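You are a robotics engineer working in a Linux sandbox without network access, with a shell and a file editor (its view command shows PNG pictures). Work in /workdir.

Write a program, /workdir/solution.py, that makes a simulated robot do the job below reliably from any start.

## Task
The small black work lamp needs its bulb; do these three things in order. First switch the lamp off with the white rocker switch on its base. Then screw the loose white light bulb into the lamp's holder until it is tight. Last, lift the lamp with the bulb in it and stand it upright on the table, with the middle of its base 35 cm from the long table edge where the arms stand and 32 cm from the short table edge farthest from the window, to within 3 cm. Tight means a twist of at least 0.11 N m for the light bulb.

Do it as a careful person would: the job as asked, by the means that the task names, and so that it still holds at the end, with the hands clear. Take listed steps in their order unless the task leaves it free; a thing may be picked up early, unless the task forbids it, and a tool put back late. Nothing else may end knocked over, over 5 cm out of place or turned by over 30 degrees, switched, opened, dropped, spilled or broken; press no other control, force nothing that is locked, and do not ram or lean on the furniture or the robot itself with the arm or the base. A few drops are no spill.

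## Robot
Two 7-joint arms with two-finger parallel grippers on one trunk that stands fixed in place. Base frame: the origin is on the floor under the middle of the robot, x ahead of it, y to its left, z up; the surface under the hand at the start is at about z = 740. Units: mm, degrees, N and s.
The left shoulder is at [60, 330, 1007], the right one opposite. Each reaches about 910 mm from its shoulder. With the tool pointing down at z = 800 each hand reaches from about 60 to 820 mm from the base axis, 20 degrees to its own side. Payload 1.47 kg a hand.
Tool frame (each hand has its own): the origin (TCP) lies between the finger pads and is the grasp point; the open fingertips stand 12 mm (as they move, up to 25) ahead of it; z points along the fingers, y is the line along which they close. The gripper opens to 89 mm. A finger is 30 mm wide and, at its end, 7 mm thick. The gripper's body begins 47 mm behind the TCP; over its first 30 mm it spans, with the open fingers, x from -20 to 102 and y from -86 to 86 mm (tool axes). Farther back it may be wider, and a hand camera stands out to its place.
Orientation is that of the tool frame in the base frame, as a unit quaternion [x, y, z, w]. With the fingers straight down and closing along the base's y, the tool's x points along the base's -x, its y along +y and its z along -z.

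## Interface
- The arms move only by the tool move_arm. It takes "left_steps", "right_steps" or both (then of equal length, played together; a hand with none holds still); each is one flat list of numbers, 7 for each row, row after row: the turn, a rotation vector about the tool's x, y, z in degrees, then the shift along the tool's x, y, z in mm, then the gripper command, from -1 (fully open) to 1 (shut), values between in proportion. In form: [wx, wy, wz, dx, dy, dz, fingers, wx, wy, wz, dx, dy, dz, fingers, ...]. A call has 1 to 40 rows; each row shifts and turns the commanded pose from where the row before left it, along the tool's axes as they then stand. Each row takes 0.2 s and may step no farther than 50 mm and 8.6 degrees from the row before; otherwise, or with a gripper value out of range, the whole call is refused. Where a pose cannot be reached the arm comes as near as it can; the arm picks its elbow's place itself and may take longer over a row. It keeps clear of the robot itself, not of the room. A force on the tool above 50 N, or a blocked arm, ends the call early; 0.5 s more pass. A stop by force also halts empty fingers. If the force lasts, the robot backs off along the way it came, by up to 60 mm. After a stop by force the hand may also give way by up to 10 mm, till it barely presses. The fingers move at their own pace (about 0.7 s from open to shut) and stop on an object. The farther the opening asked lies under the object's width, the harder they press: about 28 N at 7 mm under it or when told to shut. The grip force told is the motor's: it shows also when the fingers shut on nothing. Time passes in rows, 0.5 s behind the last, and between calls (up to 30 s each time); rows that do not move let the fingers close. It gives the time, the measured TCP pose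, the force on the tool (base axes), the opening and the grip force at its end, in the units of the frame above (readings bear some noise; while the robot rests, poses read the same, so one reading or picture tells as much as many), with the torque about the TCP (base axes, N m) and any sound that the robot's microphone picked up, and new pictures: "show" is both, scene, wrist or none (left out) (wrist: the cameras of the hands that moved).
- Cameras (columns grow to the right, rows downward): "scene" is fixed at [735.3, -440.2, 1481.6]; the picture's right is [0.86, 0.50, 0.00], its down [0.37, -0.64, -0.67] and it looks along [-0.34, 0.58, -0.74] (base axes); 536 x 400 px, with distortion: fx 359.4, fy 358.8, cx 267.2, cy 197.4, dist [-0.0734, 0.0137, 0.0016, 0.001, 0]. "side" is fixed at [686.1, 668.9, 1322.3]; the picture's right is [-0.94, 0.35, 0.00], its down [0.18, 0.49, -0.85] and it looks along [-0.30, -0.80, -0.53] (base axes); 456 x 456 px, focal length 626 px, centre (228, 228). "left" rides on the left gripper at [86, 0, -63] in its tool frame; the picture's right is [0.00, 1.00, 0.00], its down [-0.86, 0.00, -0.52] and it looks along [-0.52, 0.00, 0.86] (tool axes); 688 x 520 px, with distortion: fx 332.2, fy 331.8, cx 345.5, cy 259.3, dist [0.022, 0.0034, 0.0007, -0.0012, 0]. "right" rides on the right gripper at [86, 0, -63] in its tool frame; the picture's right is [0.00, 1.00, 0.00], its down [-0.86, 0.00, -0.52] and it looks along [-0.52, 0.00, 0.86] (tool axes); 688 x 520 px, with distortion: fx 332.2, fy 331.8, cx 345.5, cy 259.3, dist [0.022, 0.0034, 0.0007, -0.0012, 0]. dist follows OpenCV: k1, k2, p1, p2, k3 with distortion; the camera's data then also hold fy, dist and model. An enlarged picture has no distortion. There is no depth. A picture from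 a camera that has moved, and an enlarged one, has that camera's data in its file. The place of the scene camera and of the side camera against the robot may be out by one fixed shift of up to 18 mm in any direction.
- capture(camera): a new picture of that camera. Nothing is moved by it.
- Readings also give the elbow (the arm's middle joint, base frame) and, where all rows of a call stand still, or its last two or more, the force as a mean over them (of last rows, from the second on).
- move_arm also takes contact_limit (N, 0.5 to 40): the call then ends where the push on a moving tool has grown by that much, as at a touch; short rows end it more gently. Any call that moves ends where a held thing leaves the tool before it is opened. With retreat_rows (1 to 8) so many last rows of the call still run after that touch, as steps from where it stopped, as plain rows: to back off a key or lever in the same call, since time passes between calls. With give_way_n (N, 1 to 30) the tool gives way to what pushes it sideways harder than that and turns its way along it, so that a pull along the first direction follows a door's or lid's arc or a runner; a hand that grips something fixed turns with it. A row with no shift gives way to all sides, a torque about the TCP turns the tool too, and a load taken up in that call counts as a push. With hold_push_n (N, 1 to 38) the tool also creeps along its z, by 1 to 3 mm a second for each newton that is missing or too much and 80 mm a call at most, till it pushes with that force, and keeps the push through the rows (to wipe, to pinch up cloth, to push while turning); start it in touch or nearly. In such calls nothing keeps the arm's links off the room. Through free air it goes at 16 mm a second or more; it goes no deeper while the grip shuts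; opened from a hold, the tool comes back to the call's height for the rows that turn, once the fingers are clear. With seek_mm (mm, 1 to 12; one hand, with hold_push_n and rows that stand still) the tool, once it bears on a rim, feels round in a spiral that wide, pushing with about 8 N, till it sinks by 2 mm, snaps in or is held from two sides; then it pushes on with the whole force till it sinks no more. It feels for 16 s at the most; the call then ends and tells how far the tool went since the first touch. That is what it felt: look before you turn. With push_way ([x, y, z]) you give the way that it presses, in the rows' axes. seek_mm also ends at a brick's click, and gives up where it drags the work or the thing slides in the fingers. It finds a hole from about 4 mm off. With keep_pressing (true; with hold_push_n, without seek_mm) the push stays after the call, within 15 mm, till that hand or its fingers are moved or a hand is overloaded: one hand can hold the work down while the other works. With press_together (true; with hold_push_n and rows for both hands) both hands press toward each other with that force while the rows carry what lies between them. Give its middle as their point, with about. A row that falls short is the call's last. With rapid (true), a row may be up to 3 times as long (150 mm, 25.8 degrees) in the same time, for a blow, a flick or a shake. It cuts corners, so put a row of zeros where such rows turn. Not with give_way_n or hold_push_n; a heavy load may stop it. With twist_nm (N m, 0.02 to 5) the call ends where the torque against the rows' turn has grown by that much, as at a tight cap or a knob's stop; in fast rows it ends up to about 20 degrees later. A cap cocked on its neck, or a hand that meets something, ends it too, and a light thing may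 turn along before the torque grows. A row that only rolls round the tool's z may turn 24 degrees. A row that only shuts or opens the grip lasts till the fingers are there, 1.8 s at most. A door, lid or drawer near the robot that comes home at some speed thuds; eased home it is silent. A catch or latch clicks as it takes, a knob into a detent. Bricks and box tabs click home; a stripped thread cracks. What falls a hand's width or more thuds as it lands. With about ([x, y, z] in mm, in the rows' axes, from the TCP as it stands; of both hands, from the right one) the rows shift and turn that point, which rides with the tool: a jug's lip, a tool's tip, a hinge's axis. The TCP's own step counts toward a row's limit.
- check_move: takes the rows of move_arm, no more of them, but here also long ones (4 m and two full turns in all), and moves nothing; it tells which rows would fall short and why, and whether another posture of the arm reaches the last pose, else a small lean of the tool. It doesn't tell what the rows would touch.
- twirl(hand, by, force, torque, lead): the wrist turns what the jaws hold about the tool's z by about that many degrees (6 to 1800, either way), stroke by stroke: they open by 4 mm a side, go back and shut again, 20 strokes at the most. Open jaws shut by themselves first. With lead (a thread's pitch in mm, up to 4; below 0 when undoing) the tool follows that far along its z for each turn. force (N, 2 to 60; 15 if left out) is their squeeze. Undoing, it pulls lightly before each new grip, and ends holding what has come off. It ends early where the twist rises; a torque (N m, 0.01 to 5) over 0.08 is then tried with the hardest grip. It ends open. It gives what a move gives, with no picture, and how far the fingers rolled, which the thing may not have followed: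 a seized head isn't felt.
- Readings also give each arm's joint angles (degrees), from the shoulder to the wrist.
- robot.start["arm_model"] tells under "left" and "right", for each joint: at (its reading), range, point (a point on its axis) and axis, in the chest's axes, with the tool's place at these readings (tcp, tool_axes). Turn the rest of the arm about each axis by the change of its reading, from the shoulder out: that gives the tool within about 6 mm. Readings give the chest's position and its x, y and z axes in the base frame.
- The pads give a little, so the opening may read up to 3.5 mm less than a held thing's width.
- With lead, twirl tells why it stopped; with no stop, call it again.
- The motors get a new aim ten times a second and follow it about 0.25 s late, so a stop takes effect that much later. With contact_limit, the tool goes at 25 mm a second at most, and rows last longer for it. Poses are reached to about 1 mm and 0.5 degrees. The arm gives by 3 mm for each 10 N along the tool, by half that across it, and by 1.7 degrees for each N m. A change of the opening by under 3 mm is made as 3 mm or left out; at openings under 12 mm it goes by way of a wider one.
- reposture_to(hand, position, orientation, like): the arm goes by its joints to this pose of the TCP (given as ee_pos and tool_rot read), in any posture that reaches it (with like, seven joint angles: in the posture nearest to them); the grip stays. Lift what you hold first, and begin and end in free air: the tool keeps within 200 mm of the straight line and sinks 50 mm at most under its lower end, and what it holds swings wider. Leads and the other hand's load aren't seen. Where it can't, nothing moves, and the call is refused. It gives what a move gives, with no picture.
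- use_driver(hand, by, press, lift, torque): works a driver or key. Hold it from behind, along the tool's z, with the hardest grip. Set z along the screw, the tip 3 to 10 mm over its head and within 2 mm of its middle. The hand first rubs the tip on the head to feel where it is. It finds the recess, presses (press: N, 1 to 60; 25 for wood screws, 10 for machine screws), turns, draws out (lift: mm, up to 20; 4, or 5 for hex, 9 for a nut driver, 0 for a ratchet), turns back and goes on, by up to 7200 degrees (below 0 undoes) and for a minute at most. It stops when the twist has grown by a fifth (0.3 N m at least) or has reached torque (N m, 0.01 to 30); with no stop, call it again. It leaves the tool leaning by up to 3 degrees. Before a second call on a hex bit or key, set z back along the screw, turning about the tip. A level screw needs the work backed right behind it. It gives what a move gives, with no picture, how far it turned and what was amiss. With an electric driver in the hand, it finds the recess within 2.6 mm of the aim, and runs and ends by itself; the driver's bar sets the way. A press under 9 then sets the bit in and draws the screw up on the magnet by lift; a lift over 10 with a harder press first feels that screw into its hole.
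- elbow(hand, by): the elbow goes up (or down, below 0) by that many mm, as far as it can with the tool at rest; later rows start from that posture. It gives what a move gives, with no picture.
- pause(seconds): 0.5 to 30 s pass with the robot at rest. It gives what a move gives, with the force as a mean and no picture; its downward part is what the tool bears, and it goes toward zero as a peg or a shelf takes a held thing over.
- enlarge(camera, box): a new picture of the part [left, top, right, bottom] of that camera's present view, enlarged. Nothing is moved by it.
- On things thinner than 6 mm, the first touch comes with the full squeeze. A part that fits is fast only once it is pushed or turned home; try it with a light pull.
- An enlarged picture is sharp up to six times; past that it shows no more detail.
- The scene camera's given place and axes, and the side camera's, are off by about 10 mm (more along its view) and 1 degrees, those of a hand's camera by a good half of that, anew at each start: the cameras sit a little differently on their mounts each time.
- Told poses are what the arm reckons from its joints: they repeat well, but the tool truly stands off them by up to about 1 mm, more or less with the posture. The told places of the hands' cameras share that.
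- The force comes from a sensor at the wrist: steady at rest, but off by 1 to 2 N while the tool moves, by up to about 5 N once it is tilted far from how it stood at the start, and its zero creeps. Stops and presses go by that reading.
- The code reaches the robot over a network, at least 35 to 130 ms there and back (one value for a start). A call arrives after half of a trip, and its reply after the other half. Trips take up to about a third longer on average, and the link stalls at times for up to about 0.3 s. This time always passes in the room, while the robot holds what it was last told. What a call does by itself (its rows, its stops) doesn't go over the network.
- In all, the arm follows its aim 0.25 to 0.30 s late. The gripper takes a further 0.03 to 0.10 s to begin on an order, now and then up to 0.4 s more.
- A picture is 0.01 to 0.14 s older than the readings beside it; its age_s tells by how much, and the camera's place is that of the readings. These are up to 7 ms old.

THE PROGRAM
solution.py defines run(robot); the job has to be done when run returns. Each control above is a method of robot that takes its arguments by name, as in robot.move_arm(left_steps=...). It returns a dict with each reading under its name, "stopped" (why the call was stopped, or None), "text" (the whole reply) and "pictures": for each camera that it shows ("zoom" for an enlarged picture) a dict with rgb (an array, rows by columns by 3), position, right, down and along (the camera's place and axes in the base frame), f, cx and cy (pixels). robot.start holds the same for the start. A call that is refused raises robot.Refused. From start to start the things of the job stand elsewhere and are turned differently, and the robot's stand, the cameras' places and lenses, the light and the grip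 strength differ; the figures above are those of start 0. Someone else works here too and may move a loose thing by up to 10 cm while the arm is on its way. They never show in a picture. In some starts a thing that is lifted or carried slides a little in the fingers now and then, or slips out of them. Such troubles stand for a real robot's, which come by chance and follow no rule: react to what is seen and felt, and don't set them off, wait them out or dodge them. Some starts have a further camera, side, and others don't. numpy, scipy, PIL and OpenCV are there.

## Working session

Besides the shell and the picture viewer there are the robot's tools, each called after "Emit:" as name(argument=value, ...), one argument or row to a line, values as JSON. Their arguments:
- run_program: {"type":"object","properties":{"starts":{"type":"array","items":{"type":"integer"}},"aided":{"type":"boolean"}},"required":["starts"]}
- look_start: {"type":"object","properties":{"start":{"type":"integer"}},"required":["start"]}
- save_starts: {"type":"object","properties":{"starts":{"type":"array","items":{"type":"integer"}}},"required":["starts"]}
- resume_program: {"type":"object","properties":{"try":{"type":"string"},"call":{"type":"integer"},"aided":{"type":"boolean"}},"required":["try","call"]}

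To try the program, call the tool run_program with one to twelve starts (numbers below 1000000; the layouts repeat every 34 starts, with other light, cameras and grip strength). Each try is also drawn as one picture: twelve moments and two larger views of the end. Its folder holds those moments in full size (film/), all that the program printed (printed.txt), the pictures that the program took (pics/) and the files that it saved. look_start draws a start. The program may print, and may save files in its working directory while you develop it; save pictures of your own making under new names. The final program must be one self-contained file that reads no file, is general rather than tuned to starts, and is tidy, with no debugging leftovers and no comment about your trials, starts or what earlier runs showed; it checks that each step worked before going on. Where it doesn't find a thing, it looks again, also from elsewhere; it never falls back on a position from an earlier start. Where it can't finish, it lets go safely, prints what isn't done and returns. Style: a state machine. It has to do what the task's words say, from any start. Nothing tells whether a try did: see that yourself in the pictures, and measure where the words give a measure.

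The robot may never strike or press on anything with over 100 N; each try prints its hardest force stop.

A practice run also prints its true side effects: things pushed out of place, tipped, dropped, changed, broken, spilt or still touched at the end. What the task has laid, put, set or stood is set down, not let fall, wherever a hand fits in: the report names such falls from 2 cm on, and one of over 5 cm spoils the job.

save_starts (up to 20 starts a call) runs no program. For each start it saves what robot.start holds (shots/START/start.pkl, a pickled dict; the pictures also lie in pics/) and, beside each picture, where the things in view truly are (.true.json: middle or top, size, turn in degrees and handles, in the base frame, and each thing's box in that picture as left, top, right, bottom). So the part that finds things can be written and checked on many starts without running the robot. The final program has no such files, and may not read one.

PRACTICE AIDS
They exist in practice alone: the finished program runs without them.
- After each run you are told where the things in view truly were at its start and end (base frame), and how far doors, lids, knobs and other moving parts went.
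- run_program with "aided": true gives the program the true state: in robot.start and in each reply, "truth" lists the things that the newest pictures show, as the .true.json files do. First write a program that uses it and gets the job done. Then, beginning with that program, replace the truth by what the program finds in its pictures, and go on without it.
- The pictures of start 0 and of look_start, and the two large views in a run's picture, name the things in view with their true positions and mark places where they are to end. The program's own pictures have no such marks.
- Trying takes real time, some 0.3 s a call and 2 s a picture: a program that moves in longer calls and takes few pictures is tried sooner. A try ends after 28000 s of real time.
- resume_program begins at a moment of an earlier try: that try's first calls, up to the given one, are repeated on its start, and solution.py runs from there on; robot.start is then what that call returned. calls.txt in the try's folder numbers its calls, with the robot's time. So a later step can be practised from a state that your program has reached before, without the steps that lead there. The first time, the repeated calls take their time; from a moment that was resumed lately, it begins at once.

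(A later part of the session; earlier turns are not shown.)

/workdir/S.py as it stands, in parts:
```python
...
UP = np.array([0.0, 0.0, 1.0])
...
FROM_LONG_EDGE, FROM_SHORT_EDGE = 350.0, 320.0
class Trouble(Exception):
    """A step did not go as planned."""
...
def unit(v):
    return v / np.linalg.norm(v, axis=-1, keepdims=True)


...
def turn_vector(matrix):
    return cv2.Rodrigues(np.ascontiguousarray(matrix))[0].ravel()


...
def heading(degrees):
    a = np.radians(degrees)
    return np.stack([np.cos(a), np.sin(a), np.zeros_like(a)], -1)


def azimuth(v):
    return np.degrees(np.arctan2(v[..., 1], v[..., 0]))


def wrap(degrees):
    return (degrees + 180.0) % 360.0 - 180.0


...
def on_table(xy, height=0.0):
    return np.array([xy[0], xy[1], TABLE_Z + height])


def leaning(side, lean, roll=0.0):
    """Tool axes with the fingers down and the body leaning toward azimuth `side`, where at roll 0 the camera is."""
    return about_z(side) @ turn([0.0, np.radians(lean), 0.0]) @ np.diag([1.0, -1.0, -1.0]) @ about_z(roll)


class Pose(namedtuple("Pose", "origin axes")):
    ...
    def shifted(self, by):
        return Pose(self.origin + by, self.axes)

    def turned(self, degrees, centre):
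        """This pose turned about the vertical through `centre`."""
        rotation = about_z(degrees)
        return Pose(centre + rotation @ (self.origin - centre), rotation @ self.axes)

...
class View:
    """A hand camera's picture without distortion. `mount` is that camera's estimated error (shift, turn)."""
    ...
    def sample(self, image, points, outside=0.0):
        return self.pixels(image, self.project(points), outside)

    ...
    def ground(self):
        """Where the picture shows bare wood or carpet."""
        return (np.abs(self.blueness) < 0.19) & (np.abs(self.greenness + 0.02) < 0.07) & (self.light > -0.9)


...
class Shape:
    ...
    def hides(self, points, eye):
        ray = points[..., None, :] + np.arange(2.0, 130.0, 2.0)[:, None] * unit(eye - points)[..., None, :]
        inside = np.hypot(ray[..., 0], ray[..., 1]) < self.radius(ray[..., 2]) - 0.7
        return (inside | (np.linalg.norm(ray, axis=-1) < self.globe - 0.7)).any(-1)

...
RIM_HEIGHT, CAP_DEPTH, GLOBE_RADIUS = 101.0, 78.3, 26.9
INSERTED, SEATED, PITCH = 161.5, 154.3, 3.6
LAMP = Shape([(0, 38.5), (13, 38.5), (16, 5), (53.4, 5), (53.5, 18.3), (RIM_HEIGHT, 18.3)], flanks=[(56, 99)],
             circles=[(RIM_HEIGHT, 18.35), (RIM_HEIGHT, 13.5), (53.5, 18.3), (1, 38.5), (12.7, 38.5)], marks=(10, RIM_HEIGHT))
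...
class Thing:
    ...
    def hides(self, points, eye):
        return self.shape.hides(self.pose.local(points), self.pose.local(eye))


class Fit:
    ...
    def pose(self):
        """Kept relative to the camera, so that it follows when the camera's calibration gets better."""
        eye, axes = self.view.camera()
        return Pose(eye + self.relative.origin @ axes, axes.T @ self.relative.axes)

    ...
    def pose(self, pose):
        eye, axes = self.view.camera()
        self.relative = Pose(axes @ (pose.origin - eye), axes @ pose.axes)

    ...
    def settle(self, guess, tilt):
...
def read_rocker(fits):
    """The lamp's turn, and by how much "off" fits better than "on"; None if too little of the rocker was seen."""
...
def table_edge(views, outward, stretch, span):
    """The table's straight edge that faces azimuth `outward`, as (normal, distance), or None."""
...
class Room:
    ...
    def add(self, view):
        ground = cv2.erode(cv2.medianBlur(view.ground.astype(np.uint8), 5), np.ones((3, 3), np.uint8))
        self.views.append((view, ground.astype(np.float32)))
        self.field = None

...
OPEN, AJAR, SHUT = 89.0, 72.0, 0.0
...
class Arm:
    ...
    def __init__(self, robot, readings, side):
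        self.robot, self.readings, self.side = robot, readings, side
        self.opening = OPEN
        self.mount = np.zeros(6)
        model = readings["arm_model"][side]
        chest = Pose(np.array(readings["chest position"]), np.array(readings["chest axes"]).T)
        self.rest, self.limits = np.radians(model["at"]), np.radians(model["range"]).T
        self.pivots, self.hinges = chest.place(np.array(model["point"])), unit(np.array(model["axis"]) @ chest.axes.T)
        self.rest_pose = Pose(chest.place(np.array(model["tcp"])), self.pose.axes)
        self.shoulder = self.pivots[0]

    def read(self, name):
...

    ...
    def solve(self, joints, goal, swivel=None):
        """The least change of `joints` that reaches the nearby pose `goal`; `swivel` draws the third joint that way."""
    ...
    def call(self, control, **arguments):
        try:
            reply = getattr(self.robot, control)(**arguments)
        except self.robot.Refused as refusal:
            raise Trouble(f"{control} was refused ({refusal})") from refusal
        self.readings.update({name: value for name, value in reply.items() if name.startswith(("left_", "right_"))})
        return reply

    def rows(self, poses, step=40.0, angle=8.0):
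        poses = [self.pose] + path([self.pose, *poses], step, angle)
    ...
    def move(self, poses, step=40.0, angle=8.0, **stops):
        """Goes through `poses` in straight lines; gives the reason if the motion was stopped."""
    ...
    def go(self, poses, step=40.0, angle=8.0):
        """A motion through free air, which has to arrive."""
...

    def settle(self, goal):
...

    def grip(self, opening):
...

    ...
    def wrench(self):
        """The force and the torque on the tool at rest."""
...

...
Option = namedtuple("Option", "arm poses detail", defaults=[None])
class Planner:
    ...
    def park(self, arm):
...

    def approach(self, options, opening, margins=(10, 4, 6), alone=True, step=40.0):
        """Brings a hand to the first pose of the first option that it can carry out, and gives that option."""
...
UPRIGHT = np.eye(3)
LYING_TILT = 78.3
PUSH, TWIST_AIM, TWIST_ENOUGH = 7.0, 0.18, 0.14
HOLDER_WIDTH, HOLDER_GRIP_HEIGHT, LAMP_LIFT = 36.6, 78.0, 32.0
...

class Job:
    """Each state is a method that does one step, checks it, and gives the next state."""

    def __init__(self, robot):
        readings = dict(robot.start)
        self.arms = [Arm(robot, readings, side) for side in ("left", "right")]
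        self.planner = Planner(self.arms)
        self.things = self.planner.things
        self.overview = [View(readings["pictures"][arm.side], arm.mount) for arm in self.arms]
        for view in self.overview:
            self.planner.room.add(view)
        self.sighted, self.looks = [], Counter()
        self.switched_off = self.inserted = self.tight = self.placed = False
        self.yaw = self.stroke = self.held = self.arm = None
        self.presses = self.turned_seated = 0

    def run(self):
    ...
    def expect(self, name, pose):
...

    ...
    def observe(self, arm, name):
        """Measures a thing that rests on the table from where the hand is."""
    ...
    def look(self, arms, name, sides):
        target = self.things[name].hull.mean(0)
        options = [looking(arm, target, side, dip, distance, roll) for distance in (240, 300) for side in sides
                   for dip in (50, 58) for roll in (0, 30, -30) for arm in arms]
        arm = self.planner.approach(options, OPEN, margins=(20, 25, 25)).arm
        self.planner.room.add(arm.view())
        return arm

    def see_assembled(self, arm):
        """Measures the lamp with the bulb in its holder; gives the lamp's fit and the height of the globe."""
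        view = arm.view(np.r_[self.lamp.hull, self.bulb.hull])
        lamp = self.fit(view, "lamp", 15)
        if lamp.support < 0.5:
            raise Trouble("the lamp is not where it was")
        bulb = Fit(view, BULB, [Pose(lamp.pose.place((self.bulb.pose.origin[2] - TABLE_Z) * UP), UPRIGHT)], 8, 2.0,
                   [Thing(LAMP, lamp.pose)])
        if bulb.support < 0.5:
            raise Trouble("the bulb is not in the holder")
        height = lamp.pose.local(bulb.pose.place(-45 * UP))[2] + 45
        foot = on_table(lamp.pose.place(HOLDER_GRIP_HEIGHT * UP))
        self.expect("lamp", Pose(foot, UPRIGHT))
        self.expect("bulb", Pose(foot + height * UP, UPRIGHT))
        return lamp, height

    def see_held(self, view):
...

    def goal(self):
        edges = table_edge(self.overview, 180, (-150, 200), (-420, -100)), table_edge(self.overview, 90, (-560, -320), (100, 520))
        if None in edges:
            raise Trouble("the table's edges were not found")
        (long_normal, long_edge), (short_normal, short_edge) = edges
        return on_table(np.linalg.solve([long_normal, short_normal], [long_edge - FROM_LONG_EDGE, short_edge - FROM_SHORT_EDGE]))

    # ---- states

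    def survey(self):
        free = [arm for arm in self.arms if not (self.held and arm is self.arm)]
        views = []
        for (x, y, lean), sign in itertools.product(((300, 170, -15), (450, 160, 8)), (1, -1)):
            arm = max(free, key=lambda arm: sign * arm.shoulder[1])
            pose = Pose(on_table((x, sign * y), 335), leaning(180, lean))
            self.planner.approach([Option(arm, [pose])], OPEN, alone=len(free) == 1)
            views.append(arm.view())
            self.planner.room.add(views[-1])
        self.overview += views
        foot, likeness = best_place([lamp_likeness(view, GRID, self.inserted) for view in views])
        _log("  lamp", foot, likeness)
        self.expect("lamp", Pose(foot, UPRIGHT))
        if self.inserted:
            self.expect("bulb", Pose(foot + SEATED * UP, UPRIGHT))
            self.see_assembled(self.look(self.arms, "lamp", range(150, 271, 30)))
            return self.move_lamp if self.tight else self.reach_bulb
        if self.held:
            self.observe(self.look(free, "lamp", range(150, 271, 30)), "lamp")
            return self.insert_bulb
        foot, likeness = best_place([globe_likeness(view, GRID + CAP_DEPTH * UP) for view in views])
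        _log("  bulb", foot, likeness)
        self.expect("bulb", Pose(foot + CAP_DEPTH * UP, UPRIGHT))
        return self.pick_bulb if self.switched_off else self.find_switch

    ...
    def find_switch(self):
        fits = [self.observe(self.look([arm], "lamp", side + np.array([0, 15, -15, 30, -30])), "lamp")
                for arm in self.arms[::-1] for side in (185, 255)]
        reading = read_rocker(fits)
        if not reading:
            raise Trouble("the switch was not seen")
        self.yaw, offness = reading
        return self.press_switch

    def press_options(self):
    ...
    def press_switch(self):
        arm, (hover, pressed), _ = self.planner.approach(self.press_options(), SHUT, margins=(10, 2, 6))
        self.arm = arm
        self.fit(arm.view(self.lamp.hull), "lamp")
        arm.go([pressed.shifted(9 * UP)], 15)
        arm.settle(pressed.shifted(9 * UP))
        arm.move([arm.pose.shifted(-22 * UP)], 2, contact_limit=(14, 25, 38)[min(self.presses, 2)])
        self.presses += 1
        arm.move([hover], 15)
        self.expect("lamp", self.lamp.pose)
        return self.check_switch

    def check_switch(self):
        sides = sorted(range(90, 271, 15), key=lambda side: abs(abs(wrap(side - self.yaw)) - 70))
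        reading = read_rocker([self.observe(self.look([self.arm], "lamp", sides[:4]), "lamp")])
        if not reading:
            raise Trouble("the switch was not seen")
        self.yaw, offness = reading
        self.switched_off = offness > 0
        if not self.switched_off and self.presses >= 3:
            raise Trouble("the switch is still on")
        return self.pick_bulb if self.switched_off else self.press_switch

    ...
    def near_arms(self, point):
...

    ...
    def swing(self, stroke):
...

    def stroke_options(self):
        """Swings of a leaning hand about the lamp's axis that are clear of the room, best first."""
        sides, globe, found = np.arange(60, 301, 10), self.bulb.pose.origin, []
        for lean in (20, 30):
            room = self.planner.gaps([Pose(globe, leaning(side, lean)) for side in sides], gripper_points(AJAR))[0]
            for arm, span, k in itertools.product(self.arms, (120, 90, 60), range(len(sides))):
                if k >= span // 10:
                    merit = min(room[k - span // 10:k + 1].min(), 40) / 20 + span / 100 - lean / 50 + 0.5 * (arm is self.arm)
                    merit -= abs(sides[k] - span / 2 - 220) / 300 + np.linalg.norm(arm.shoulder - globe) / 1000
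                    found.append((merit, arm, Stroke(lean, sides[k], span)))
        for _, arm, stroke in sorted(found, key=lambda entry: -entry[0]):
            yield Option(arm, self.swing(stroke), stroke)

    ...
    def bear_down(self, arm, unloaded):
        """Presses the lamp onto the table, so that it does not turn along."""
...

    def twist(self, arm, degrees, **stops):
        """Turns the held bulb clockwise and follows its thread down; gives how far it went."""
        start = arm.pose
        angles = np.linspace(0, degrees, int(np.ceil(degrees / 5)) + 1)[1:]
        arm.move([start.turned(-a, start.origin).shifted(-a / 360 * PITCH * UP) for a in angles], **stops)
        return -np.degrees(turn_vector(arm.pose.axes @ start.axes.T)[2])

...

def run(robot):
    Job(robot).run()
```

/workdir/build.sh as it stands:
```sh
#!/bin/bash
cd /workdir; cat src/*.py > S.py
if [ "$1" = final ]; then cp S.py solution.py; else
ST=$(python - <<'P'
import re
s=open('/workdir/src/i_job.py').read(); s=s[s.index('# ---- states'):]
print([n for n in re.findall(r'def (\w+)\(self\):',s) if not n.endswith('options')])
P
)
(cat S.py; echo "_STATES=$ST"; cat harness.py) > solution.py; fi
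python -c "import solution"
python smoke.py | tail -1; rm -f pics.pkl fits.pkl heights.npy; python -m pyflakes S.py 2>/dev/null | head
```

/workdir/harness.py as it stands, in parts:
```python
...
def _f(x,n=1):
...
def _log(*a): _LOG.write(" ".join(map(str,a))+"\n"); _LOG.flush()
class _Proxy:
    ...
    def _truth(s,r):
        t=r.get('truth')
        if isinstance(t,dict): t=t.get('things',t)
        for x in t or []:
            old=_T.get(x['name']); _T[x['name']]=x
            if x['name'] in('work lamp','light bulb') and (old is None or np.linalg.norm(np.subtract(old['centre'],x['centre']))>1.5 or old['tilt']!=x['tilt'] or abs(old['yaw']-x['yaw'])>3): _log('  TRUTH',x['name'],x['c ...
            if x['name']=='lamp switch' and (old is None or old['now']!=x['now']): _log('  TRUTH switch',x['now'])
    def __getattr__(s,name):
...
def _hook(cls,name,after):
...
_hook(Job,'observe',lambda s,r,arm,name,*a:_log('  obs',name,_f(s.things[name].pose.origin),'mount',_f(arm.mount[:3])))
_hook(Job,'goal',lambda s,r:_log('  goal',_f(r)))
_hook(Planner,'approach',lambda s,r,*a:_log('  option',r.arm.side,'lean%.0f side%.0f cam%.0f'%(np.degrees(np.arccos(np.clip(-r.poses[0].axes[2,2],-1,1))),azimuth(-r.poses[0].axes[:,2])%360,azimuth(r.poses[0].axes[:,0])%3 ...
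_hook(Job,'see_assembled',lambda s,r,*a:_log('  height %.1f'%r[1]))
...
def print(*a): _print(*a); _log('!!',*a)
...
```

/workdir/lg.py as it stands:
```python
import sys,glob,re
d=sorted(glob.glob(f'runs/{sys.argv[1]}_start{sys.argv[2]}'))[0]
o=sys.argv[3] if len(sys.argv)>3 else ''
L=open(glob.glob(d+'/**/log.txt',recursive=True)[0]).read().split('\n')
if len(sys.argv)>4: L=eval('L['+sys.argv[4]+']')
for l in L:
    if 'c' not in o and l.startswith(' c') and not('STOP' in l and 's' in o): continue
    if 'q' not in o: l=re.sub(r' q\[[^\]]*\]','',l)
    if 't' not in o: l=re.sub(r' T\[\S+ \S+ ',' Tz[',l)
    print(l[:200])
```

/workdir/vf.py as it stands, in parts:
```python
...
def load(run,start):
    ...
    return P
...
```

View /workdir/v/a.png

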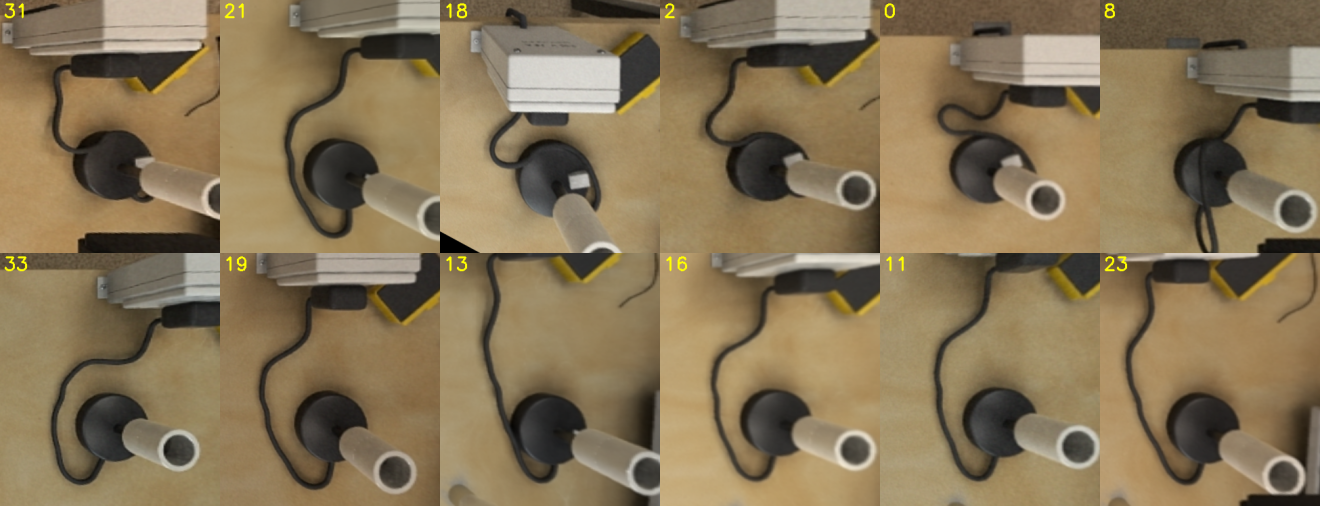

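```bash
cd /workdir; python - <<'E'
s=open('src/e_rocker.py').read()
s+='''

CORD_EXIT = -68.0


def unwinding_turn(views, foot, yaw, toward):
    """The turn of the lamp that makes its cord leave toward azimuth `toward` without being wound round the base."""
    def likelihood(degrees):
        out = heading(yaw + CORD_EXIT + np.linspace(0, degrees, 24))
        spots = np.arange(43.0, 110.0, 1.5)[:, None, None] * out + 3 * UP
        found, seen = 0.0, 0.0
        for view in views:
            free = ~LAMP.hides(spots - 2 * out, view.eye - foot)
            cord = view.sample(view.dark, foot + spots) * view.sample(view.ground.astype(np.float32), foot + spots + 10 * out)
            found, seen = found + free[0] * (cord * free).max(0), seen + free[0]
        return np.sum(found / np.maximum(seen, 1)) / max(np.count_nonzero(seen), 1) - abs(degrees) / 500

    short = wrap(toward - yaw - CORD_EXIT)
    return max((short, short - 360 * np.sign(short)), key=likelihood)
'''
open('src/e_rocker.py','w').write(s)

s=open('src/i_job.py').read()
s=s.replace("PUSH, TWIST_AIM, TWIST_ENOUGH = 7.0, 0.18, 0.14","PUSH, TWIST, TIGHTENING = 9.0, 0.15, 20.0")
s=s.replace("        self.presses = self.turned_seated = 0\n","        self.presses = self.screwed = self.carries = 0\n        self.clicked = False\n")
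s=s.replace('''        self.planner.room.add(arm.view())
        return arm
''','''        self.overview.append(arm.view())
        self.planner.room.add(self.overview[-1])
        return arm

    def look_at_switch(self, arms):
        sides = sorted(range(90, 271, 15), key=lambda side: abs(abs(wrap(side - self.yaw)) - 70) + abs(side - 220) / 4)
        return self.look(arms, "lamp", sides[:5])

    def read_switch(self, fits):
        """Notes how the lamp is turned, and gives how much its rocker looks switched off."""
        reading = read_rocker(fits)
        if not reading:
            raise Trouble("the switch was not seen")
        self.yaw += wrap(reading[0] - self.yaw)
        return reading[1]
''')
s=s.replace("self.yaw = self.stroke = self.held = self.arm = None","self.yaw = self.unwound_yaw = 0.0\n        self.stroke = self.held = self.arm = None")
s=s.replace('''        self.expect("lamp", Pose(foot, UPRIGHT))
        self.expect("bulb", Pose(foot + height * UP, UPRIGHT))
        return lamp, height
''','''        if np.linalg.norm(foot - self.lamp.pose.origin) > 2.5:
            self.expect("lamp", Pose(foot, UPRIGHT))
        self.expect("bulb", Pose(self.lamp.pose.origin + height * UP, UPRIGHT))
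        return lamp, height
''')
a=s.index("    def goal(self):"); b=s.index("    # ---- states")
s=s[:a]+'''    def measure_table(self):
        """Finds the lamp's goal, and the direction of the short edge, at which the lamp is plugged in."""
        views = self.overview[:10]
        edges = table_edge(views, 180, (-150, 200), (-420, -100)), table_edge(views, 90, (-560, -320), (100, 520))
        if None in edges:
            raise Trouble("the table's edges were not found")
        normals, distances = zip(*edges)
        self.goal = on_table(np.linalg.solve(normals, np.subtract(distances, (FROM_LONG_EDGE, FROM_SHORT_EDGE))))
        return azimuth(normals[1])

'''+s[b:]
s=s.replace("return self.move_lamp if self.tight else self.reach_bulb","return self.inspect_lamp if self.tight else self.reach_bulb")
s=s.replace('''        reading = read_rocker(fits)
        if not reading:
            raise Trouble("the switch was not seen")
        self.yaw, offness = reading
        return self.press_switch
''','''        self.read_switch(fits)
        self.unwound_yaw = self.yaw + unwinding_turn(self.overview[-4:], self.lamp.pose.origin, self.yaw, self.measure_table())
        _log("  goal", self.goal, "unwind", self.unwound_yaw - self.yaw)
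        return self.press_switch
''')
s=s.replace('''        self.presses += 1
''','''        self.presses += 1
        self.clicked = "click" in arm.heard
''')
a=s.index("    def check_switch(self):"); b=s.index("        if not self.switched_off and self.presses")
s=s[:a]+'''    def check_switch(self):
        offness = self.read_switch([self.observe(self.look_at_switch([self.arm]), "lamp")])
        self.switched_off = offness > (-0.1 if self.clicked else 0.1)
'''+s[b:]
s=s.replace("(120, 90, 60), range","(140, 110, 80, 60), range")
a=s.index("    def twist(self"); b=s.index("def run(robot):")
s=s[:a]+'''    def twist(self, arm, degrees, rate, **stops):
        """Turns the held bulb clockwise and follows its thread down; tells whether the turn was stopped."""
        start = arm.pose
        angles = np.linspace(0, degrees, int(np.ceil(degrees / rate)) + 1)[1:]
        stopped = arm.move([start.turned(-a, start.origin).shifted(-a / 360 * PITCH * UP) for a in angles], **stops)
        self.screwed -= np.degrees(turn_vector(arm.pose.axes @ start.axes.T)[2])
        return bool(stopped)

    def screw_bulb(self):
        arm = self.arm
        unloaded = arm.wrench()[0]
        if abs(arm.grip(SHUT) - 2 * GLOBE_RADIUS) > 5:
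            raise Trouble("the bulb is not between the fingers")
        self.bear_down(arm, unloaded)
        resisted = self.twist(arm, self.stroke.span - TIGHTENING, 5, twist_nm=TWIST - 0.04)
        if resisted:
            self.bear_down(arm, unloaded)
            resisted = self.twist(arm, 0.7 * TIGHTENING, 1.5, twist_nm=TWIST)
        if resisted:
            self.bear_down(arm, unloaded)
            self.twist(arm, 0.3 * TIGHTENING, 1.5)
        arm.grip(AJAR)
        _log("  screwed", self.screwed)
        if resisted:
            self.tight = self.see_assembled(arm)[1] < SEATED + 1.5
            if not self.tight:
                raise Trouble("the bulb binds before it is seated")
            return self.inspect_lamp
        if self.screwed > 1000:
            raise Trouble("the bulb does not get tight")
        arm.go(self.swing(self.stroke)[:1])
        return self.grip_bulb

    def inspect_lamp(self):
        lamp, _ = self.see_assembled(self.look_at_switch(self.near_arms(self.lamp.pose.origin)))
        self.read_switch([lamp])
        self.placed = self.carries and np.linalg.norm(self.lamp.pose.origin - self.goal) < 12
        return self.finish if self.placed else self.move_lamp

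    def carry_options(self):
        """Ways to the goal that unwind the cord; where one hold can't turn the lamp far enough, it is only turned."""
        foot = self.lamp.pose.origin
        winding = self.unwound_yaw - self.yaw
        most = max(abs(winding) - 25, 0)
        for amount in np.linspace(most, min(most, 40), 1 + int(most // 30)):
            degrees = np.sign(winding) * amount
            place = self.goal if abs(winding - degrees) < 60 else foot
            for middle, lean, arm in itertools.product((180, 190, 170, 200, 160, 215, 145, 230, 130, 250, 110), (55, 65),
                                                       self.near_arms((foot + place) / 2)):
                take = Pose(foot + HOLDER_GRIP_HEIGHT * UP, leaning(middle - degrees / 2, lean))
                way = [take.turned(t * degrees, foot).shifted(t * t * (place - foot) + LAMP_LIFT * UP) for t in np.linspace(0, 1, 7)]
                put = way[-1].shifted(-LAMP_LIFT * UP)
                yield Option(arm, [stepped_back(take), take, *way, put, stepped_back(put)])

    def move_lamp(self):
        self.carries += 1
        arm, (_, take, lifted, *way, _, _), _ = self.planner.approach(self.carry_options(), AJAR)
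        self.arm = arm
        self.see_assembled(arm)
        shift = self.lamp.pose.origin - on_table(take.origin)
        arm.go([take.shifted(shift)], 15)
        arm.settle(take.shifted(shift))
        if abs(arm.grip(SHUT) - HOLDER_WIDTH) > 4:
            raise Trouble("the holder is not between the fingers")
        arm.go([lifted.shifted(shift)], 8)
        arm.wrench()
        stopped = arm.move(way, 5, 3, contact_limit=3.5)
        arm.wrench()
        if stopped:
            print("carry:", stopped[:80])
        arm.move([arm.pose.shifted(-(LAMP_LIFT + 10) * UP)], 2, contact_limit=10)
        arm.wrench()
        arm.grip(AJAR)
        foot = on_table(arm.pose.origin)
        self.yaw += np.degrees(turn_vector(arm.pose.axes @ take.axes.T)[2])
        self.expect("lamp", Pose(foot, UPRIGHT))
        self.expect("bulb", Pose(foot + SEATED * UP, UPRIGHT))
        arm.go([stepped_back(arm.pose)], 15)
        return self.inspect_lamp if self.carries < 4 else self.finish

    def finish(self):
        for arm in self.arms:
            self.planner.park(arm)


'''+s[b:]
s=s.replace('''class Job:''','''def stepped_back(pose):
    return pose.shifted(-80 * unit(pose.axes[:, 2] * [1, 1, 0]))


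class Job:''')
open('src/i_job.py','w').write(s)
s=open('src/g_arm.py').read()
s=s.replace('''        return reply

''','''        self.heard = str(reply.get("heard"))
        return reply

''',1)
s=s.replace("        self.opening = OPEN\n","        self.opening, self.heard = OPEN, \"\"\n")
open('src/g_arm.py','w').write(s)
s=open('harness.py').read()
s=s.replace("_hook(Job,'goal',lambda s,r:_log('  goal',_f(r)))\n","")
s=s.replace("old=_T.get(x['name']); _T[x['name']]=x","old=_L.get(x['name']); _T[x['name']]=x; _L.setdefault(x['name'],x)")
s=s.replace(": _log('  TRUTH',x['name'],",": _L[x['name']]=x; _log('  TRUTH',x['name'],")
s=s.replace(": _log('  TRUTH switch',x['now'])",": _L[x['name']]=x; _log('  TRUTH switch',x['now'])\n            if x['name'] not in('work lamp','light bulb','lamp cord','lamp switch') and old and 'centre' in x and np.linalg.norm(np.subtract(old['centre'],x['centre']))>3 and x['name']!='memory stick': _L[x['name']]=x; _log('  TRUTH other',x['name'],old['centre'],x['centre'])")
s=s.replace("_T={};","_T={}; _L={};")
open('harness.py','w').write(s)
E
./build.sh; cat > c3.py <<'E'
from S import *; from vf import load
for run,s,yaw in (('017',8,317),('015',3,200)):
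    P=load(run,s); W=[p for p in P if p['state']=='find_switch' and p['cam']!='zoom']
    M=P[-1]['mounts']; V=[View(p,M[p['cam']=='right']) for p in W]
    t=W[0]['truth']['work lamp']; print(s,unwinding_turn(V,on_table(t['centre']),yaw,90.))
E
python c3.py
```

```text
survey: move_arm was refused (smoke)
8 -159.0
3 -42.0
```

Emit:
run_program(
  starts=[13,31,21,18],
  aided=true,
)

```text
start 13: the program ran to its end; ended at 184 s after 84 calls; force stops 0; side effects: none; picture: runs/018_start13/film.png
truly, at the start (base frame, mm): lamp switch middle [726.0, -30.0, 758.0], turned to 10.0 degrees (shut -10.0, open 10.0); work lamp middle [702.0, -24.0, 790.0], turned 71.0 degrees; table corner top [630.0, -120.0, 740.0], turned -90.0 degrees; lamp plug middle [630.0, 184.0, 806.0], turned 0.0 degrees; light bulb middle [600.0, -100.0, 792.0], turned -90.0 degrees; lamp cord middle [653.0, 35.0, 747.0]; power button middle [821.0, -83.0, 1073.0], slid to -0.0 (shut 0.0, open 2.0); bit case lid middle [748.0, 186.0, 759.0], turned to -0.0 degrees (shut 0.0, open 150.0); bit case middle [748.0, 186.0, 748.0], turned -50.0 degrees; fan speed button middle [817.0, -113.0, 1073.0], slid to -0.0 (shut 0.0, open 2.0)
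truly, at the end (base frame, mm): lamp switch middle [726.0, -30.0, 758.0], turned to 10.0 degrees (shut -10.0, open 10.0); work lamp middle [702.0, -24.0, 790.0], turned 71.0 degrees; table corner top [630.0, -120.0, 740.0], turned -90.0 degrees; light bulb middle [600.0, -100.0, 792.0], turned -90.0 degrees; lamp cord middle [653.0, 35.0, 747.0]; memory stick middle [627.0, -190.0, 744.0], turned -10.0 degrees; memory stick middle [635.0, -220.0, 744.0], turned -1.0 degrees; fan speed button middle [817.0, -113.0, 1073.0], slid to -0.0 (shut 0.0, open 2.0); power button middle [821.0, -83.0, 1073.0], slid to -0.0 (shut 0.0, open 2.0); reset button middle [822.0, -137.0, 1074.0], slid to -0.0 (shut 0.0, open 2.0); memory stick middle [627.0, -251.0, 744.0], turned 8.0 degrees; lamp plug middle [630.0, 184.0, 806.0], turned 0.0 degrees; memory module middle [965.0, -96.0, 869.0], turned -95.0 degrees; front computer slot left latch middle [971.0, -26.0, 862.0], turned to 0.0 degrees (shut 0.0, open 35.0); memory module middle [979.0, -97.0, 869.0], turned -95.0 degrees; bit case lid middle [748.0, 186.0, 759.0], turned to -0.0 degrees (shut 0.0, open 150.0)
truly, parts that move: lamp switch turns from -10 (shut) to 10 (open) degrees: 10 at the start, 10 to 10 on the way, 10 at the end; power button slides from 0 (shut) to 2 (open) mm: -0 at the start, -0 to -0 on the way, -0 at the end; bit case lid turns from 0 (shut) to 150 (open) degrees: -0 at the start, -0 to -0 on the way, -0 at the end; fan speed button slides from 0 (shut) to 2 (open) mm: -0 at the start, -0 to -0 on the way, -0 at the end; reset button slides from 0 (shut) to 2 (open) mm: -0 at the start, -0 to -0 on the way, -0 at the end; tester switch turns from -10 (shut) to 10 (open) degrees: -10 at the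 start, -10 to -10 on the way, -10 at the end; speed dial turns from 0 (shut) to 270 (open) degrees: 0 at the start, 0 to 0 on the way, 0 at the end; front computer slot right latch turns from 0 (shut) to 35 (open) degrees: 0 at the start, 0 to 0 on the way, 0 at the end
press_switch: no clear way was found
press_switch: no clear way was found
press_switch: no clear way was found

start 31: the program ran to its end; ended at 428 s after 247 calls; force stops 0; side effects: none; picture: runs/018_start31/film.png
truly, at the start (base frame, mm): lamp switch middle [722.0, 113.0, 758.0], turned to 10.0 degrees (shut -10.0, open 10.0); work lamp middle [698.0, 108.0, 790.0], turned 99.0 degrees; table corner top [630.0, -70.0, 740.0], turned -90.0 degrees; light bulb middle [600.0, -50.0, 792.0], turned -90.0 degrees; lamp plug middle [630.0, 234.0, 806.0], turned 0.0 degrees; memory stick middle [627.0, -140.0, 744.0], turned -10.0 degrees; memory stick middle [635.0, -171.0, 744.0], turned -1.0 degrees; memory stick middle [627.0, -201.0, 744.0], turned 8.0 degrees; fan speed button middle [817.0, -64.0, 1073.0], slid to -0.0 (shut 0.0, open 2.0); reset button middle [822.0, -87.0, 1074.0], slid to -0.0 (shut 0.0, open 2.0); power button middle [821.0, -33.0, 1073.0], slid to -0.0 (shut 0.0, open 2.0); tester switch middle [662.0, -355.0, 771.0], turned to -10.0 degrees (shut -10.0, open 10.0); lamp cord middle [683.0, 141.0, 751.0]; speed dial middle [664.0, -404.0, 777.0], turned to 0.0 degrees (shut 0.0, open 270.0); bit case lid middle [749.0, 236.0, 759.0], turned to -0.0 degrees (shut 0.0, open 150.0)
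truly, at the end (base frame, mm): lamp switch middle [612.0, -25.0, 758.0], turned to -10.0 degrees (shut -10.0, open 10.0); work lamp middle [629.0, -43.0, 790.0], turned -141.0 degrees; table corner top [630.0, -70.0, 740.0], turned -90.0 degrees; speed dial middle [664.0, -404.0, 777.0], turned to 0.0 degrees (shut 0.0, open 270.0); processor middle [600.0, -515.0, 746.0], turned -82.0 degrees; chip tray middle [600.0, -515.0, 743.0], turned -82.0 degrees; tester switch middle [662.0, -355.0, 771.0], turned to -10.0 degrees (shut -10.0, open 10.0); block battery middle [675.0, -452.0, 753.0], turned -90.0 degrees; lamp plug middle [630.0, 234.0, 806.0], turned 0.0 degrees; fan tester middle [675.0, -402.0, 758.0], turned -90.0 degrees; memory module middle [597.0, -685.0, 804.0], turned -90.0 degrees; socket plate middle [650.0, -685.0, 792.0], turned to -0.0 degrees (shut 0.0, open 110.0); spare mainboard middle [655.0, -685.0, 803.0], turned -90.0 degrees; memory stick middle [627.0, -201.0, 744.0], turned 8.0 degrees; mainboard box middle [655.0, -685.0, 762.0], turned -90.0 degrees; memory stick middle [635.0, -171.0, 744.0], turned -1.0 degrees
truly, parts that move: lamp switch turns from -10 (shut) to 10 (open) degrees: 10 at the start, -10 to 10 on the way, -10 at the end; fan speed button slides from 0 (shut) to 2 (open) mm: -0 at the start, -0 to -0 on the way, -0 at the end; reset button slides from 0 (shut) to 2 (open) mm: -0 at the start, -0 to -0 on the way, -0 at the end; power button slides from 0 (shut) to 2 (open) mm: -0 at the start, -0 to -0 on the way, -0 at the end; tester switch turns from -10 (shut) to 10 (open) degrees: -10 at the start, -10 to -10 on the way, -10 at the end; speed dial turns from 0 (shut) to 270 (open) degrees: 0 at the start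, 0 to 0 on the way, 0 at the end; bit case lid turns from 0 (shut) to 150 (open) degrees: -0 at the start, -0 to -0 on the way, -0 at the end; socket plate turns from 0 (shut) to 110 (open) degrees: -0 at the start, -0 to -0 on the way, -0 at the end

start 21: the program ran to its end; ended at 493 s after 267 calls; force stops 0; side effects: none; picture: runs/018_start21/film.png
truly, at the start (base frame, mm): lamp switch middle [654.0, 27.0, 758.0], turned to 10.0 degrees (shut -10.0, open 10.0); work lamp middle [630.0, 32.0, 790.0], turned 75.0 degrees; table corner top [630.0, -120.0, 740.0], turned -90.0 degrees; lamp plug middle [630.0, 184.0, 806.0], turned 0.0 degrees; light bulb middle [600.0, -100.0, 792.0], turned -90.0 degrees; lamp cord middle [606.0, 58.0, 747.0]; memory stick middle [627.0, -190.0, 744.0], turned -10.0 degrees; memory stick middle [627.0, -251.0, 744.0], turned 8.0 degrees; memory stick middle [635.0, -221.0, 744.0], turned -1.0 degrees; bit case lid middle [749.0, 186.0, 759.0], turned to -0.0 degrees (shut 0.0, open 150.0); bit case middle [748.0, 186.0, 748.0], turned -50.0 degrees; tester switch middle [662.0, -405.0, 771.0], turned to -10.0 degrees (shut -10.0, open 10.0); reset button middle [822.0, -137.0, 1074.0], slid to -0.0 (shut 0.0, open 2.0); fan speed button middle [817.0, -114.0, 1073.0], slid to -0.0 (shut 0.0, open 2.0); power button middle [821.0, -83.0, 1073.0], slid to -0.0 (shut 0.0, open 2.0); speed dial middle [664.0, -454.0, 777.0], turned to 0.0 degrees (shut 0.0, open 270.0)
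truly, at the end (base frame, mm): lamp switch middle [603.0, -93.0, 758.0], turned to -10.0 degrees (shut -10.0, open 10.0); work lamp middle [628.0, -91.0, 790.0], turned -90.0 degrees; table corner top [630.0, -120.0, 740.0], turned -90.0 degrees; speed dial middle [664.0, -454.0, 777.0], turned to 0.0 degrees (shut 0.0, open 270.0); tester switch middle [662.0, -405.0, 771.0], turned to -10.0 degrees (shut -10.0, open 10.0); processor middle [600.0, -565.0, 746.0], turned -82.0 degrees; chip tray middle [600.0, -565.0, 743.0], turned -82.0 degrees; fan tester middle [675.0, -452.0, 758.0], turned -90.0 degrees; block battery middle [675.0, -502.0, 753.0], turned -90.0 degrees; lamp plug middle [630.0, 184.0, 806.0], turned 0.0 degrees; memory stick middle [627.0, -251.0, 744.0], turned 8.0 degrees; memory module middle [597.0, -735.0, 804.0], turned -90.0 degrees; memory stick middle [635.0, -221.0, 744.0], turned -1.0 degrees; light bulb middle [628.0, -91.0, 868.0], turned 113.0 degrees; memory stick middle [627.0, -190.0, 744.0], turned -10.0 degrees; socket plate middle [650.0, -735.0, 792.0], turned to -0.0 degrees (shut 0.0, open 110.0)
truly, parts that move: lamp switch turns from -10 (shut) to 10 (open) degrees: 10 at the start, -10 to 10 on the way, -10 at the end; bit case lid turns from 0 (shut) to 150 (open) degrees: -0 at the start, -0 to -0 on the way, -0 at the end; tester switch turns from -10 (shut) to 10 (open) degrees: -10 at the start, -10 to -10 on the way, -10 at the end; reset button slides from 0 (shut) to 2 (open) mm: -0 at the start, -0 to -0 on the way, -0 at the end; fan speed button slides from 0 (shut) to 2 (open) mm: -0 at the start, -0 to -0 on the way, -0 at the end; power button slides from 0 (shut) to 2 (open) mm: -0 at the start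, -0 to -0 on the way, -0 at the end; speed dial turns from 0 (shut) to 270 (open) degrees: 0 at the start, 0 to 0 on the way, 0 at the end; front radiator screw turns from 720 (shut) to 0 (open) degrees: 720 at the start, 720 to 720 on the way, 720 at the end

start 18: the program ran to its end; ended at 351 s after 181 calls; force stops 0; side effects: none; picture: runs/018_start18/film.png
truly, at the start (base frame, mm): lamp switch middle [591.0, 171.0, 758.0], turned to 10.0 degrees (shut -10.0, open 10.0); work lamp middle [567.0, 164.0, 790.0], turned 102.0 degrees; table corner top [530.0, -20.0, 740.0], turned -90.0 degrees; lamp plug middle [530.0, 284.0, 806.0], turned 0.0 degrees; light bulb middle [500.0, 0.0, 792.0], turned -90.0 degrees; bit case lid middle [649.0, 286.0, 759.0], turned to -0.0 degrees (shut 0.0, open 150.0); fan speed button middle [717.0, -14.0, 1073.0], slid to -0.0 (shut 0.0, open 2.0); reset button middle [722.0, -37.0, 1074.0], slid to -0.0 (shut 0.0, open 2.0); bit case middle [648.0, 286.0, 748.0], turned -50.0 degrees; power button middle [721.0, 17.0, 1073.0], slid to -0.0 (shut 0.0, open 2.0); lamp cord middle [557.0, 197.0, 751.0]; memory stick middle [527.0, -90.0, 744.0], turned -10.0 degrees; memory stick middle [535.0, -121.0, 744.0], turned -1.0 degrees; memory stick middle [527.0, -151.0, 744.0], turned 8.0 degrees; cable tie middle [715.0, 261.0, 742.0], turned -90.0 degrees; screwdriver middle [855.0, 281.0, 754.0], turned 62.0 degrees
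truly, at the end (base frame, mm): lamp switch middle [517.0, 39.0, 758.0], turned to -10.0 degrees (shut -10.0, open 10.0); work lamp middle [530.0, 18.0, 790.0], turned -153.0 degrees; table corner top [530.0, -20.0, 740.0], turned -90.0 degrees; front spare board slot left latch middle [483.0, -560.0, 796.0], turned to 35.0 degrees (shut 0.0, open 35.0); rear spare board slot left latch middle [497.0, -565.0, 797.0], turned to 0.0 degrees (shut 0.0, open 35.0); lamp plug middle [530.0, 284.0, 806.0], turned 0.0 degrees; speed dial middle [564.0, -354.0, 777.0], turned to 0.0 degrees (shut 0.0, open 270.0); processor middle [500.0, -465.0, 746.0], turned -82.0 degrees; coin cell clip middle [563.0, -581.0, 793.0], turned to 0.0 degrees (shut 0.0, open 35.0); chip tray middle [500.0, -465.0, 743.0], turned -82.0 degrees; memory module middle [497.0, -635.0, 804.0], turned -90.0 degrees; coin cell middle [575.0, -581.0, 790.0], turned -90.0 degrees; block battery middle [575.0, -402.0, 753.0], turned -90.0 degrees; tester switch middle [562.0, -305.0, 771.0], turned to -10.0 degrees (shut -10.0, open 10.0); fan tester middle [575.0, -352.0, 758.0], turned -90.0 degrees; socket plate middle [550.0, -635.0, 792.0], turned to -0.0 degrees (shut 0.0, open 110.0)
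truly, parts that move: lamp switch turns from -10 (shut) to 10 (open) degrees: 10 at the start, -10 to 10 on the way, -10 at the end; bit case lid turns from 0 (shut) to 150 (open) degrees: -0 at the start, -0 to -0 on the way, -0 at the end; fan speed button slides from 0 (shut) to 2 (open) mm: -0 at the start, -0 to -0 on the way, -0 at the end; reset button slides from 0 (shut) to 2 (open) mm: -0 at the start, -0 to -0 on the way, -0 at the end; power button slides from 0 (shut) to 2 (open) mm: -0 at the start, -0 to -0 on the way, -0 at the end; tester switch turns from -10 (shut) to 10 (open) degrees: -10 at the start, -10 to -10 on the way, -10 at the end; speed dial turns from 0 (shut) to 270 (open) degrees: 0 at the start, 0 to 0 on the way, 0 at the end; socket plate turns from 0 (shut) to 110 (open) degrees: -0 at the start, -0 to -0 on the way, -0 at the end
```

```bash
cd /workdir; for s in 31 21 18; do echo "#### $s"; python lg.py 018 $s | awk '/== screw_bulb/{n++} /== inspect/{f=1} /goal|rocker|screwed/&&!f{printf "%s;", $0} f' | grep -v "fit\|TRUTH light" | sed -E 's/([0-9]+\.[0-9])[0-9]+/\1/g' | cut -c1-400; done
```

```text
#### 31
  rocker [8.0 -0.5];  goal [629.3 -41.2  740.        ] unwind 148.2;  rocker [9.0 0.3];  screwed 59.6;  screwed 119.5;  screwed 179.3;  screwed 239.4;  screwed 299.3;  screwed 359.2;  screwed 419.0;  screwed 478.8;  screwed 538.9;  screwed 598.3;  screwed 657.9;  screwed 722.7;  screwed 730.0;== inspect_lamp cpu40
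  option left lean9 side90 cam90 None gaps [64 36 160] cpu41
  height 153.5
  rocker [360.0 0.4]
== move_lamp cpu42
  option right lean65 side199 cam199 None gaps [30 5 6] cpu44
  height 152.7
  TRUTH work lamp [703.0, 107.0, 822.0] yaw 90.0 tilt 0
  TRUTH work lamp [703.0, 110.0, 823.0] yaw 152.0 tilt 0
  TRUTH work lamp [703.0, 109.0, 790.0] yaw 152.0 tilt 0
== inspect_lamp cpu45
  option left lean9 side135 cam135 None gaps [64 36 160] cpu46
  height 153.4
  rocker [63.0 0.2]
== move_lamp cpu47
  option right lean65 side196 cam196 None gaps [10 5 6] cpu49
  height 152.6
  TRUTH other memory module [597.0, -685.0, 804.0] [965.0, -46.0, 869.0]
  TRUTH work lamp [703.0, 107.0, 822.0] yaw 152.0 tilt 0
  TRUTH work lamp [629.0, -41.0, 822.0] yaw -140.0 tilt 1
  TRUTH work lamp [629.0, -42.0, 790.0] yaw -140.0 tilt 0
== inspect_lamp cpu49
  TRUTH other memory module [965.0, -46.0, 869.0] [597.0, -685.0, 804.0]
  option left lean9 side210 cam210 None gaps [165 36 160] cpu51
  height 153.4
  rocker [131.0 0.2]
== finish cpu51

#### 21
  rocker [344.0 -1.0];  goal [628.5 -91.2 740.        ] unwind -187.7;  rocker [344.0 0.2];  screwed 59.9;  screwed 119.5;  screwed 179.3;  screwed 239.0;  screwed 298.9;  screwed 359.1;  screwed 419.1;  screwed 478.8;  screwed 538.6;  screwed 598.5;  screwed 658.3;  screwed 718.1;  screwed 739.7;== inspect_lamp cpu40
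  option right lean9 side270 cam270 None gaps [64 36 160] cpu41
  height 154.0
  rocker [318.0 0.3]
== move_lamp cpu41
  TRUTH other memory module [965.0, -96.0, 869.0] [597.0, -735.0, 804.0]
  option left lean65 side222 cam222 None gaps [34 5 6] cpu45
  height 152.5
  TRUTH work lamp [641.0, 45.0, 821.0] yaw 48.0 tilt 0
  TRUTH work lamp [640.0, 46.0, 822.0] yaw -16.0 tilt 1
  TRUTH work lamp [641.0, 45.0, 790.0] yaw -16.0 tilt 0
  TRUTH work lamp [641.0, 42.0, 790.0] yaw 14.0 tilt 0
== inspect_lamp cpu45
  option left lean9 side180 cam180 None gaps [98 36 160] cpu47
  height 153.4
  rocker [285.0 0.4]
== move_lamp cpu47
  option left lean65 side221 cam221 None gaps [41 5 6] cpu49
  height 152.5
  TRUTH work lamp [641.0, 43.0, 824.0] yaw 14.0 tilt 0
  TRUTH work lamp [640.0, 42.0, 823.0] yaw -47.0 tilt 1
  TRUTH work lamp [642.0, 41.0, 790.0] yaw -47.0 tilt 0
  TRUTH work lamp [639.0, 37.0, 790.0] yaw -13.0 tilt 0
== inspect_lamp cpu50
  option right lean9 side150 cam150 None gaps [76 36 160] cpu51
  height 154.6
  rocker [257.0 0.3]
== move_lamp cpu52
  option left lean65 side200 cam200 None gaps [46 5 6] cpu53
  height 152.6
  TRUTH work lamp [639.0, 37.0, 822.0] yaw -13.0 tilt 0
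  TRUTH work lamp [639.0, 38.0, 822.0] yaw -53.0 tilt 0
  TRUTH work lamp [639.0, 38.0, 790.0] yaw -53.0 tilt 0
  TRUTH work lamp [637.0, 36.0, 790.0] yaw -44.0 tilt 0
== inspect_lamp cpu54
  option right lean9 side150 cam150 None gaps [79 36 160] cpu55
  height 154.6
  rocker [228.0 0.3]
== move_lamp cpu56
  TRUTH other memory module [597.0, -735.0, 804.0] [965.0, -96.0, 869.0]
  option right lean65 side273 cam273 None gaps [51 5 6] cpu58
  height 152.3
  TRUTH work lamp [639.0, 37.0, 790.0] yaw -43.0 tilt 0
  TRUTH work lamp [640.0, 37.0, 822.0] yaw -44.0 tilt 1
  TRUTH work lamp [628.0, -92.0, 822.0] yaw -91.0 tilt 0
  TRUTH work lamp [628.0, -91.0, 790.0] yaw -91.0 tilt 0
== finish cpu58
  TRUTH other memory module [965.0, -96.0, 869.0] [597.0, -735.0, 804.0]

#### 18
  rocker [11.0 -0.5];  goal [530.1   19.7 740.        ] unwind 150.0;  rocker [11.0 0.4];  screwed 89.9;  screwed 179.8;  screwed 269.7;  screwed 359.4;  screwed 449.3;  screwed 539.7;  screwed 629.8;  screwed 717.4;== inspect_lamp cpu37
  option left lean9 side270 cam270 None gaps [39 36 160] cpu38
  height 152.9
  rocker [5.0 0.5]
== move_lamp cpu39
  option left lean65 side184 cam184 None gaps [19 5 6] cpu41
  height 153.2
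  TRUTH work lamp [569.0, 167.0, 799.0] yaw 105.0 tilt 0
  TRUTH work lamp [569.0, 166.0, 800.0] yaw 168.0 tilt 1
  TRUTH work lamp [570.0, 166.0, 790.0] yaw 168.0 tilt 0
== inspect_lamp cpu42
  option left lean9 side135 cam135 None gaps [56 36 160] cpu43
  height 154.1
  rocker [77.0 0.3]
== move_lamp cpu44
  option left lean65 side210 cam210 None gaps [47 5 6] cpu46
  height 152.5
  TRUTH work lamp [569.0, 167.0, 821.0] yaw 168.0 tilt 0
  TRUTH work lamp [531.0, 19.0, 823.0] yaw -152.0 tilt 0
  TRUTH work lamp [530.0, 18.0, 790.0] yaw -152.0 tilt 0
== inspect_lamp cpu47
  option left lean9 side195 cam195 None gaps [177 36 160] cpu48
  height 154.0
  rocker [118.0 0.2]
== finish cpu49
```

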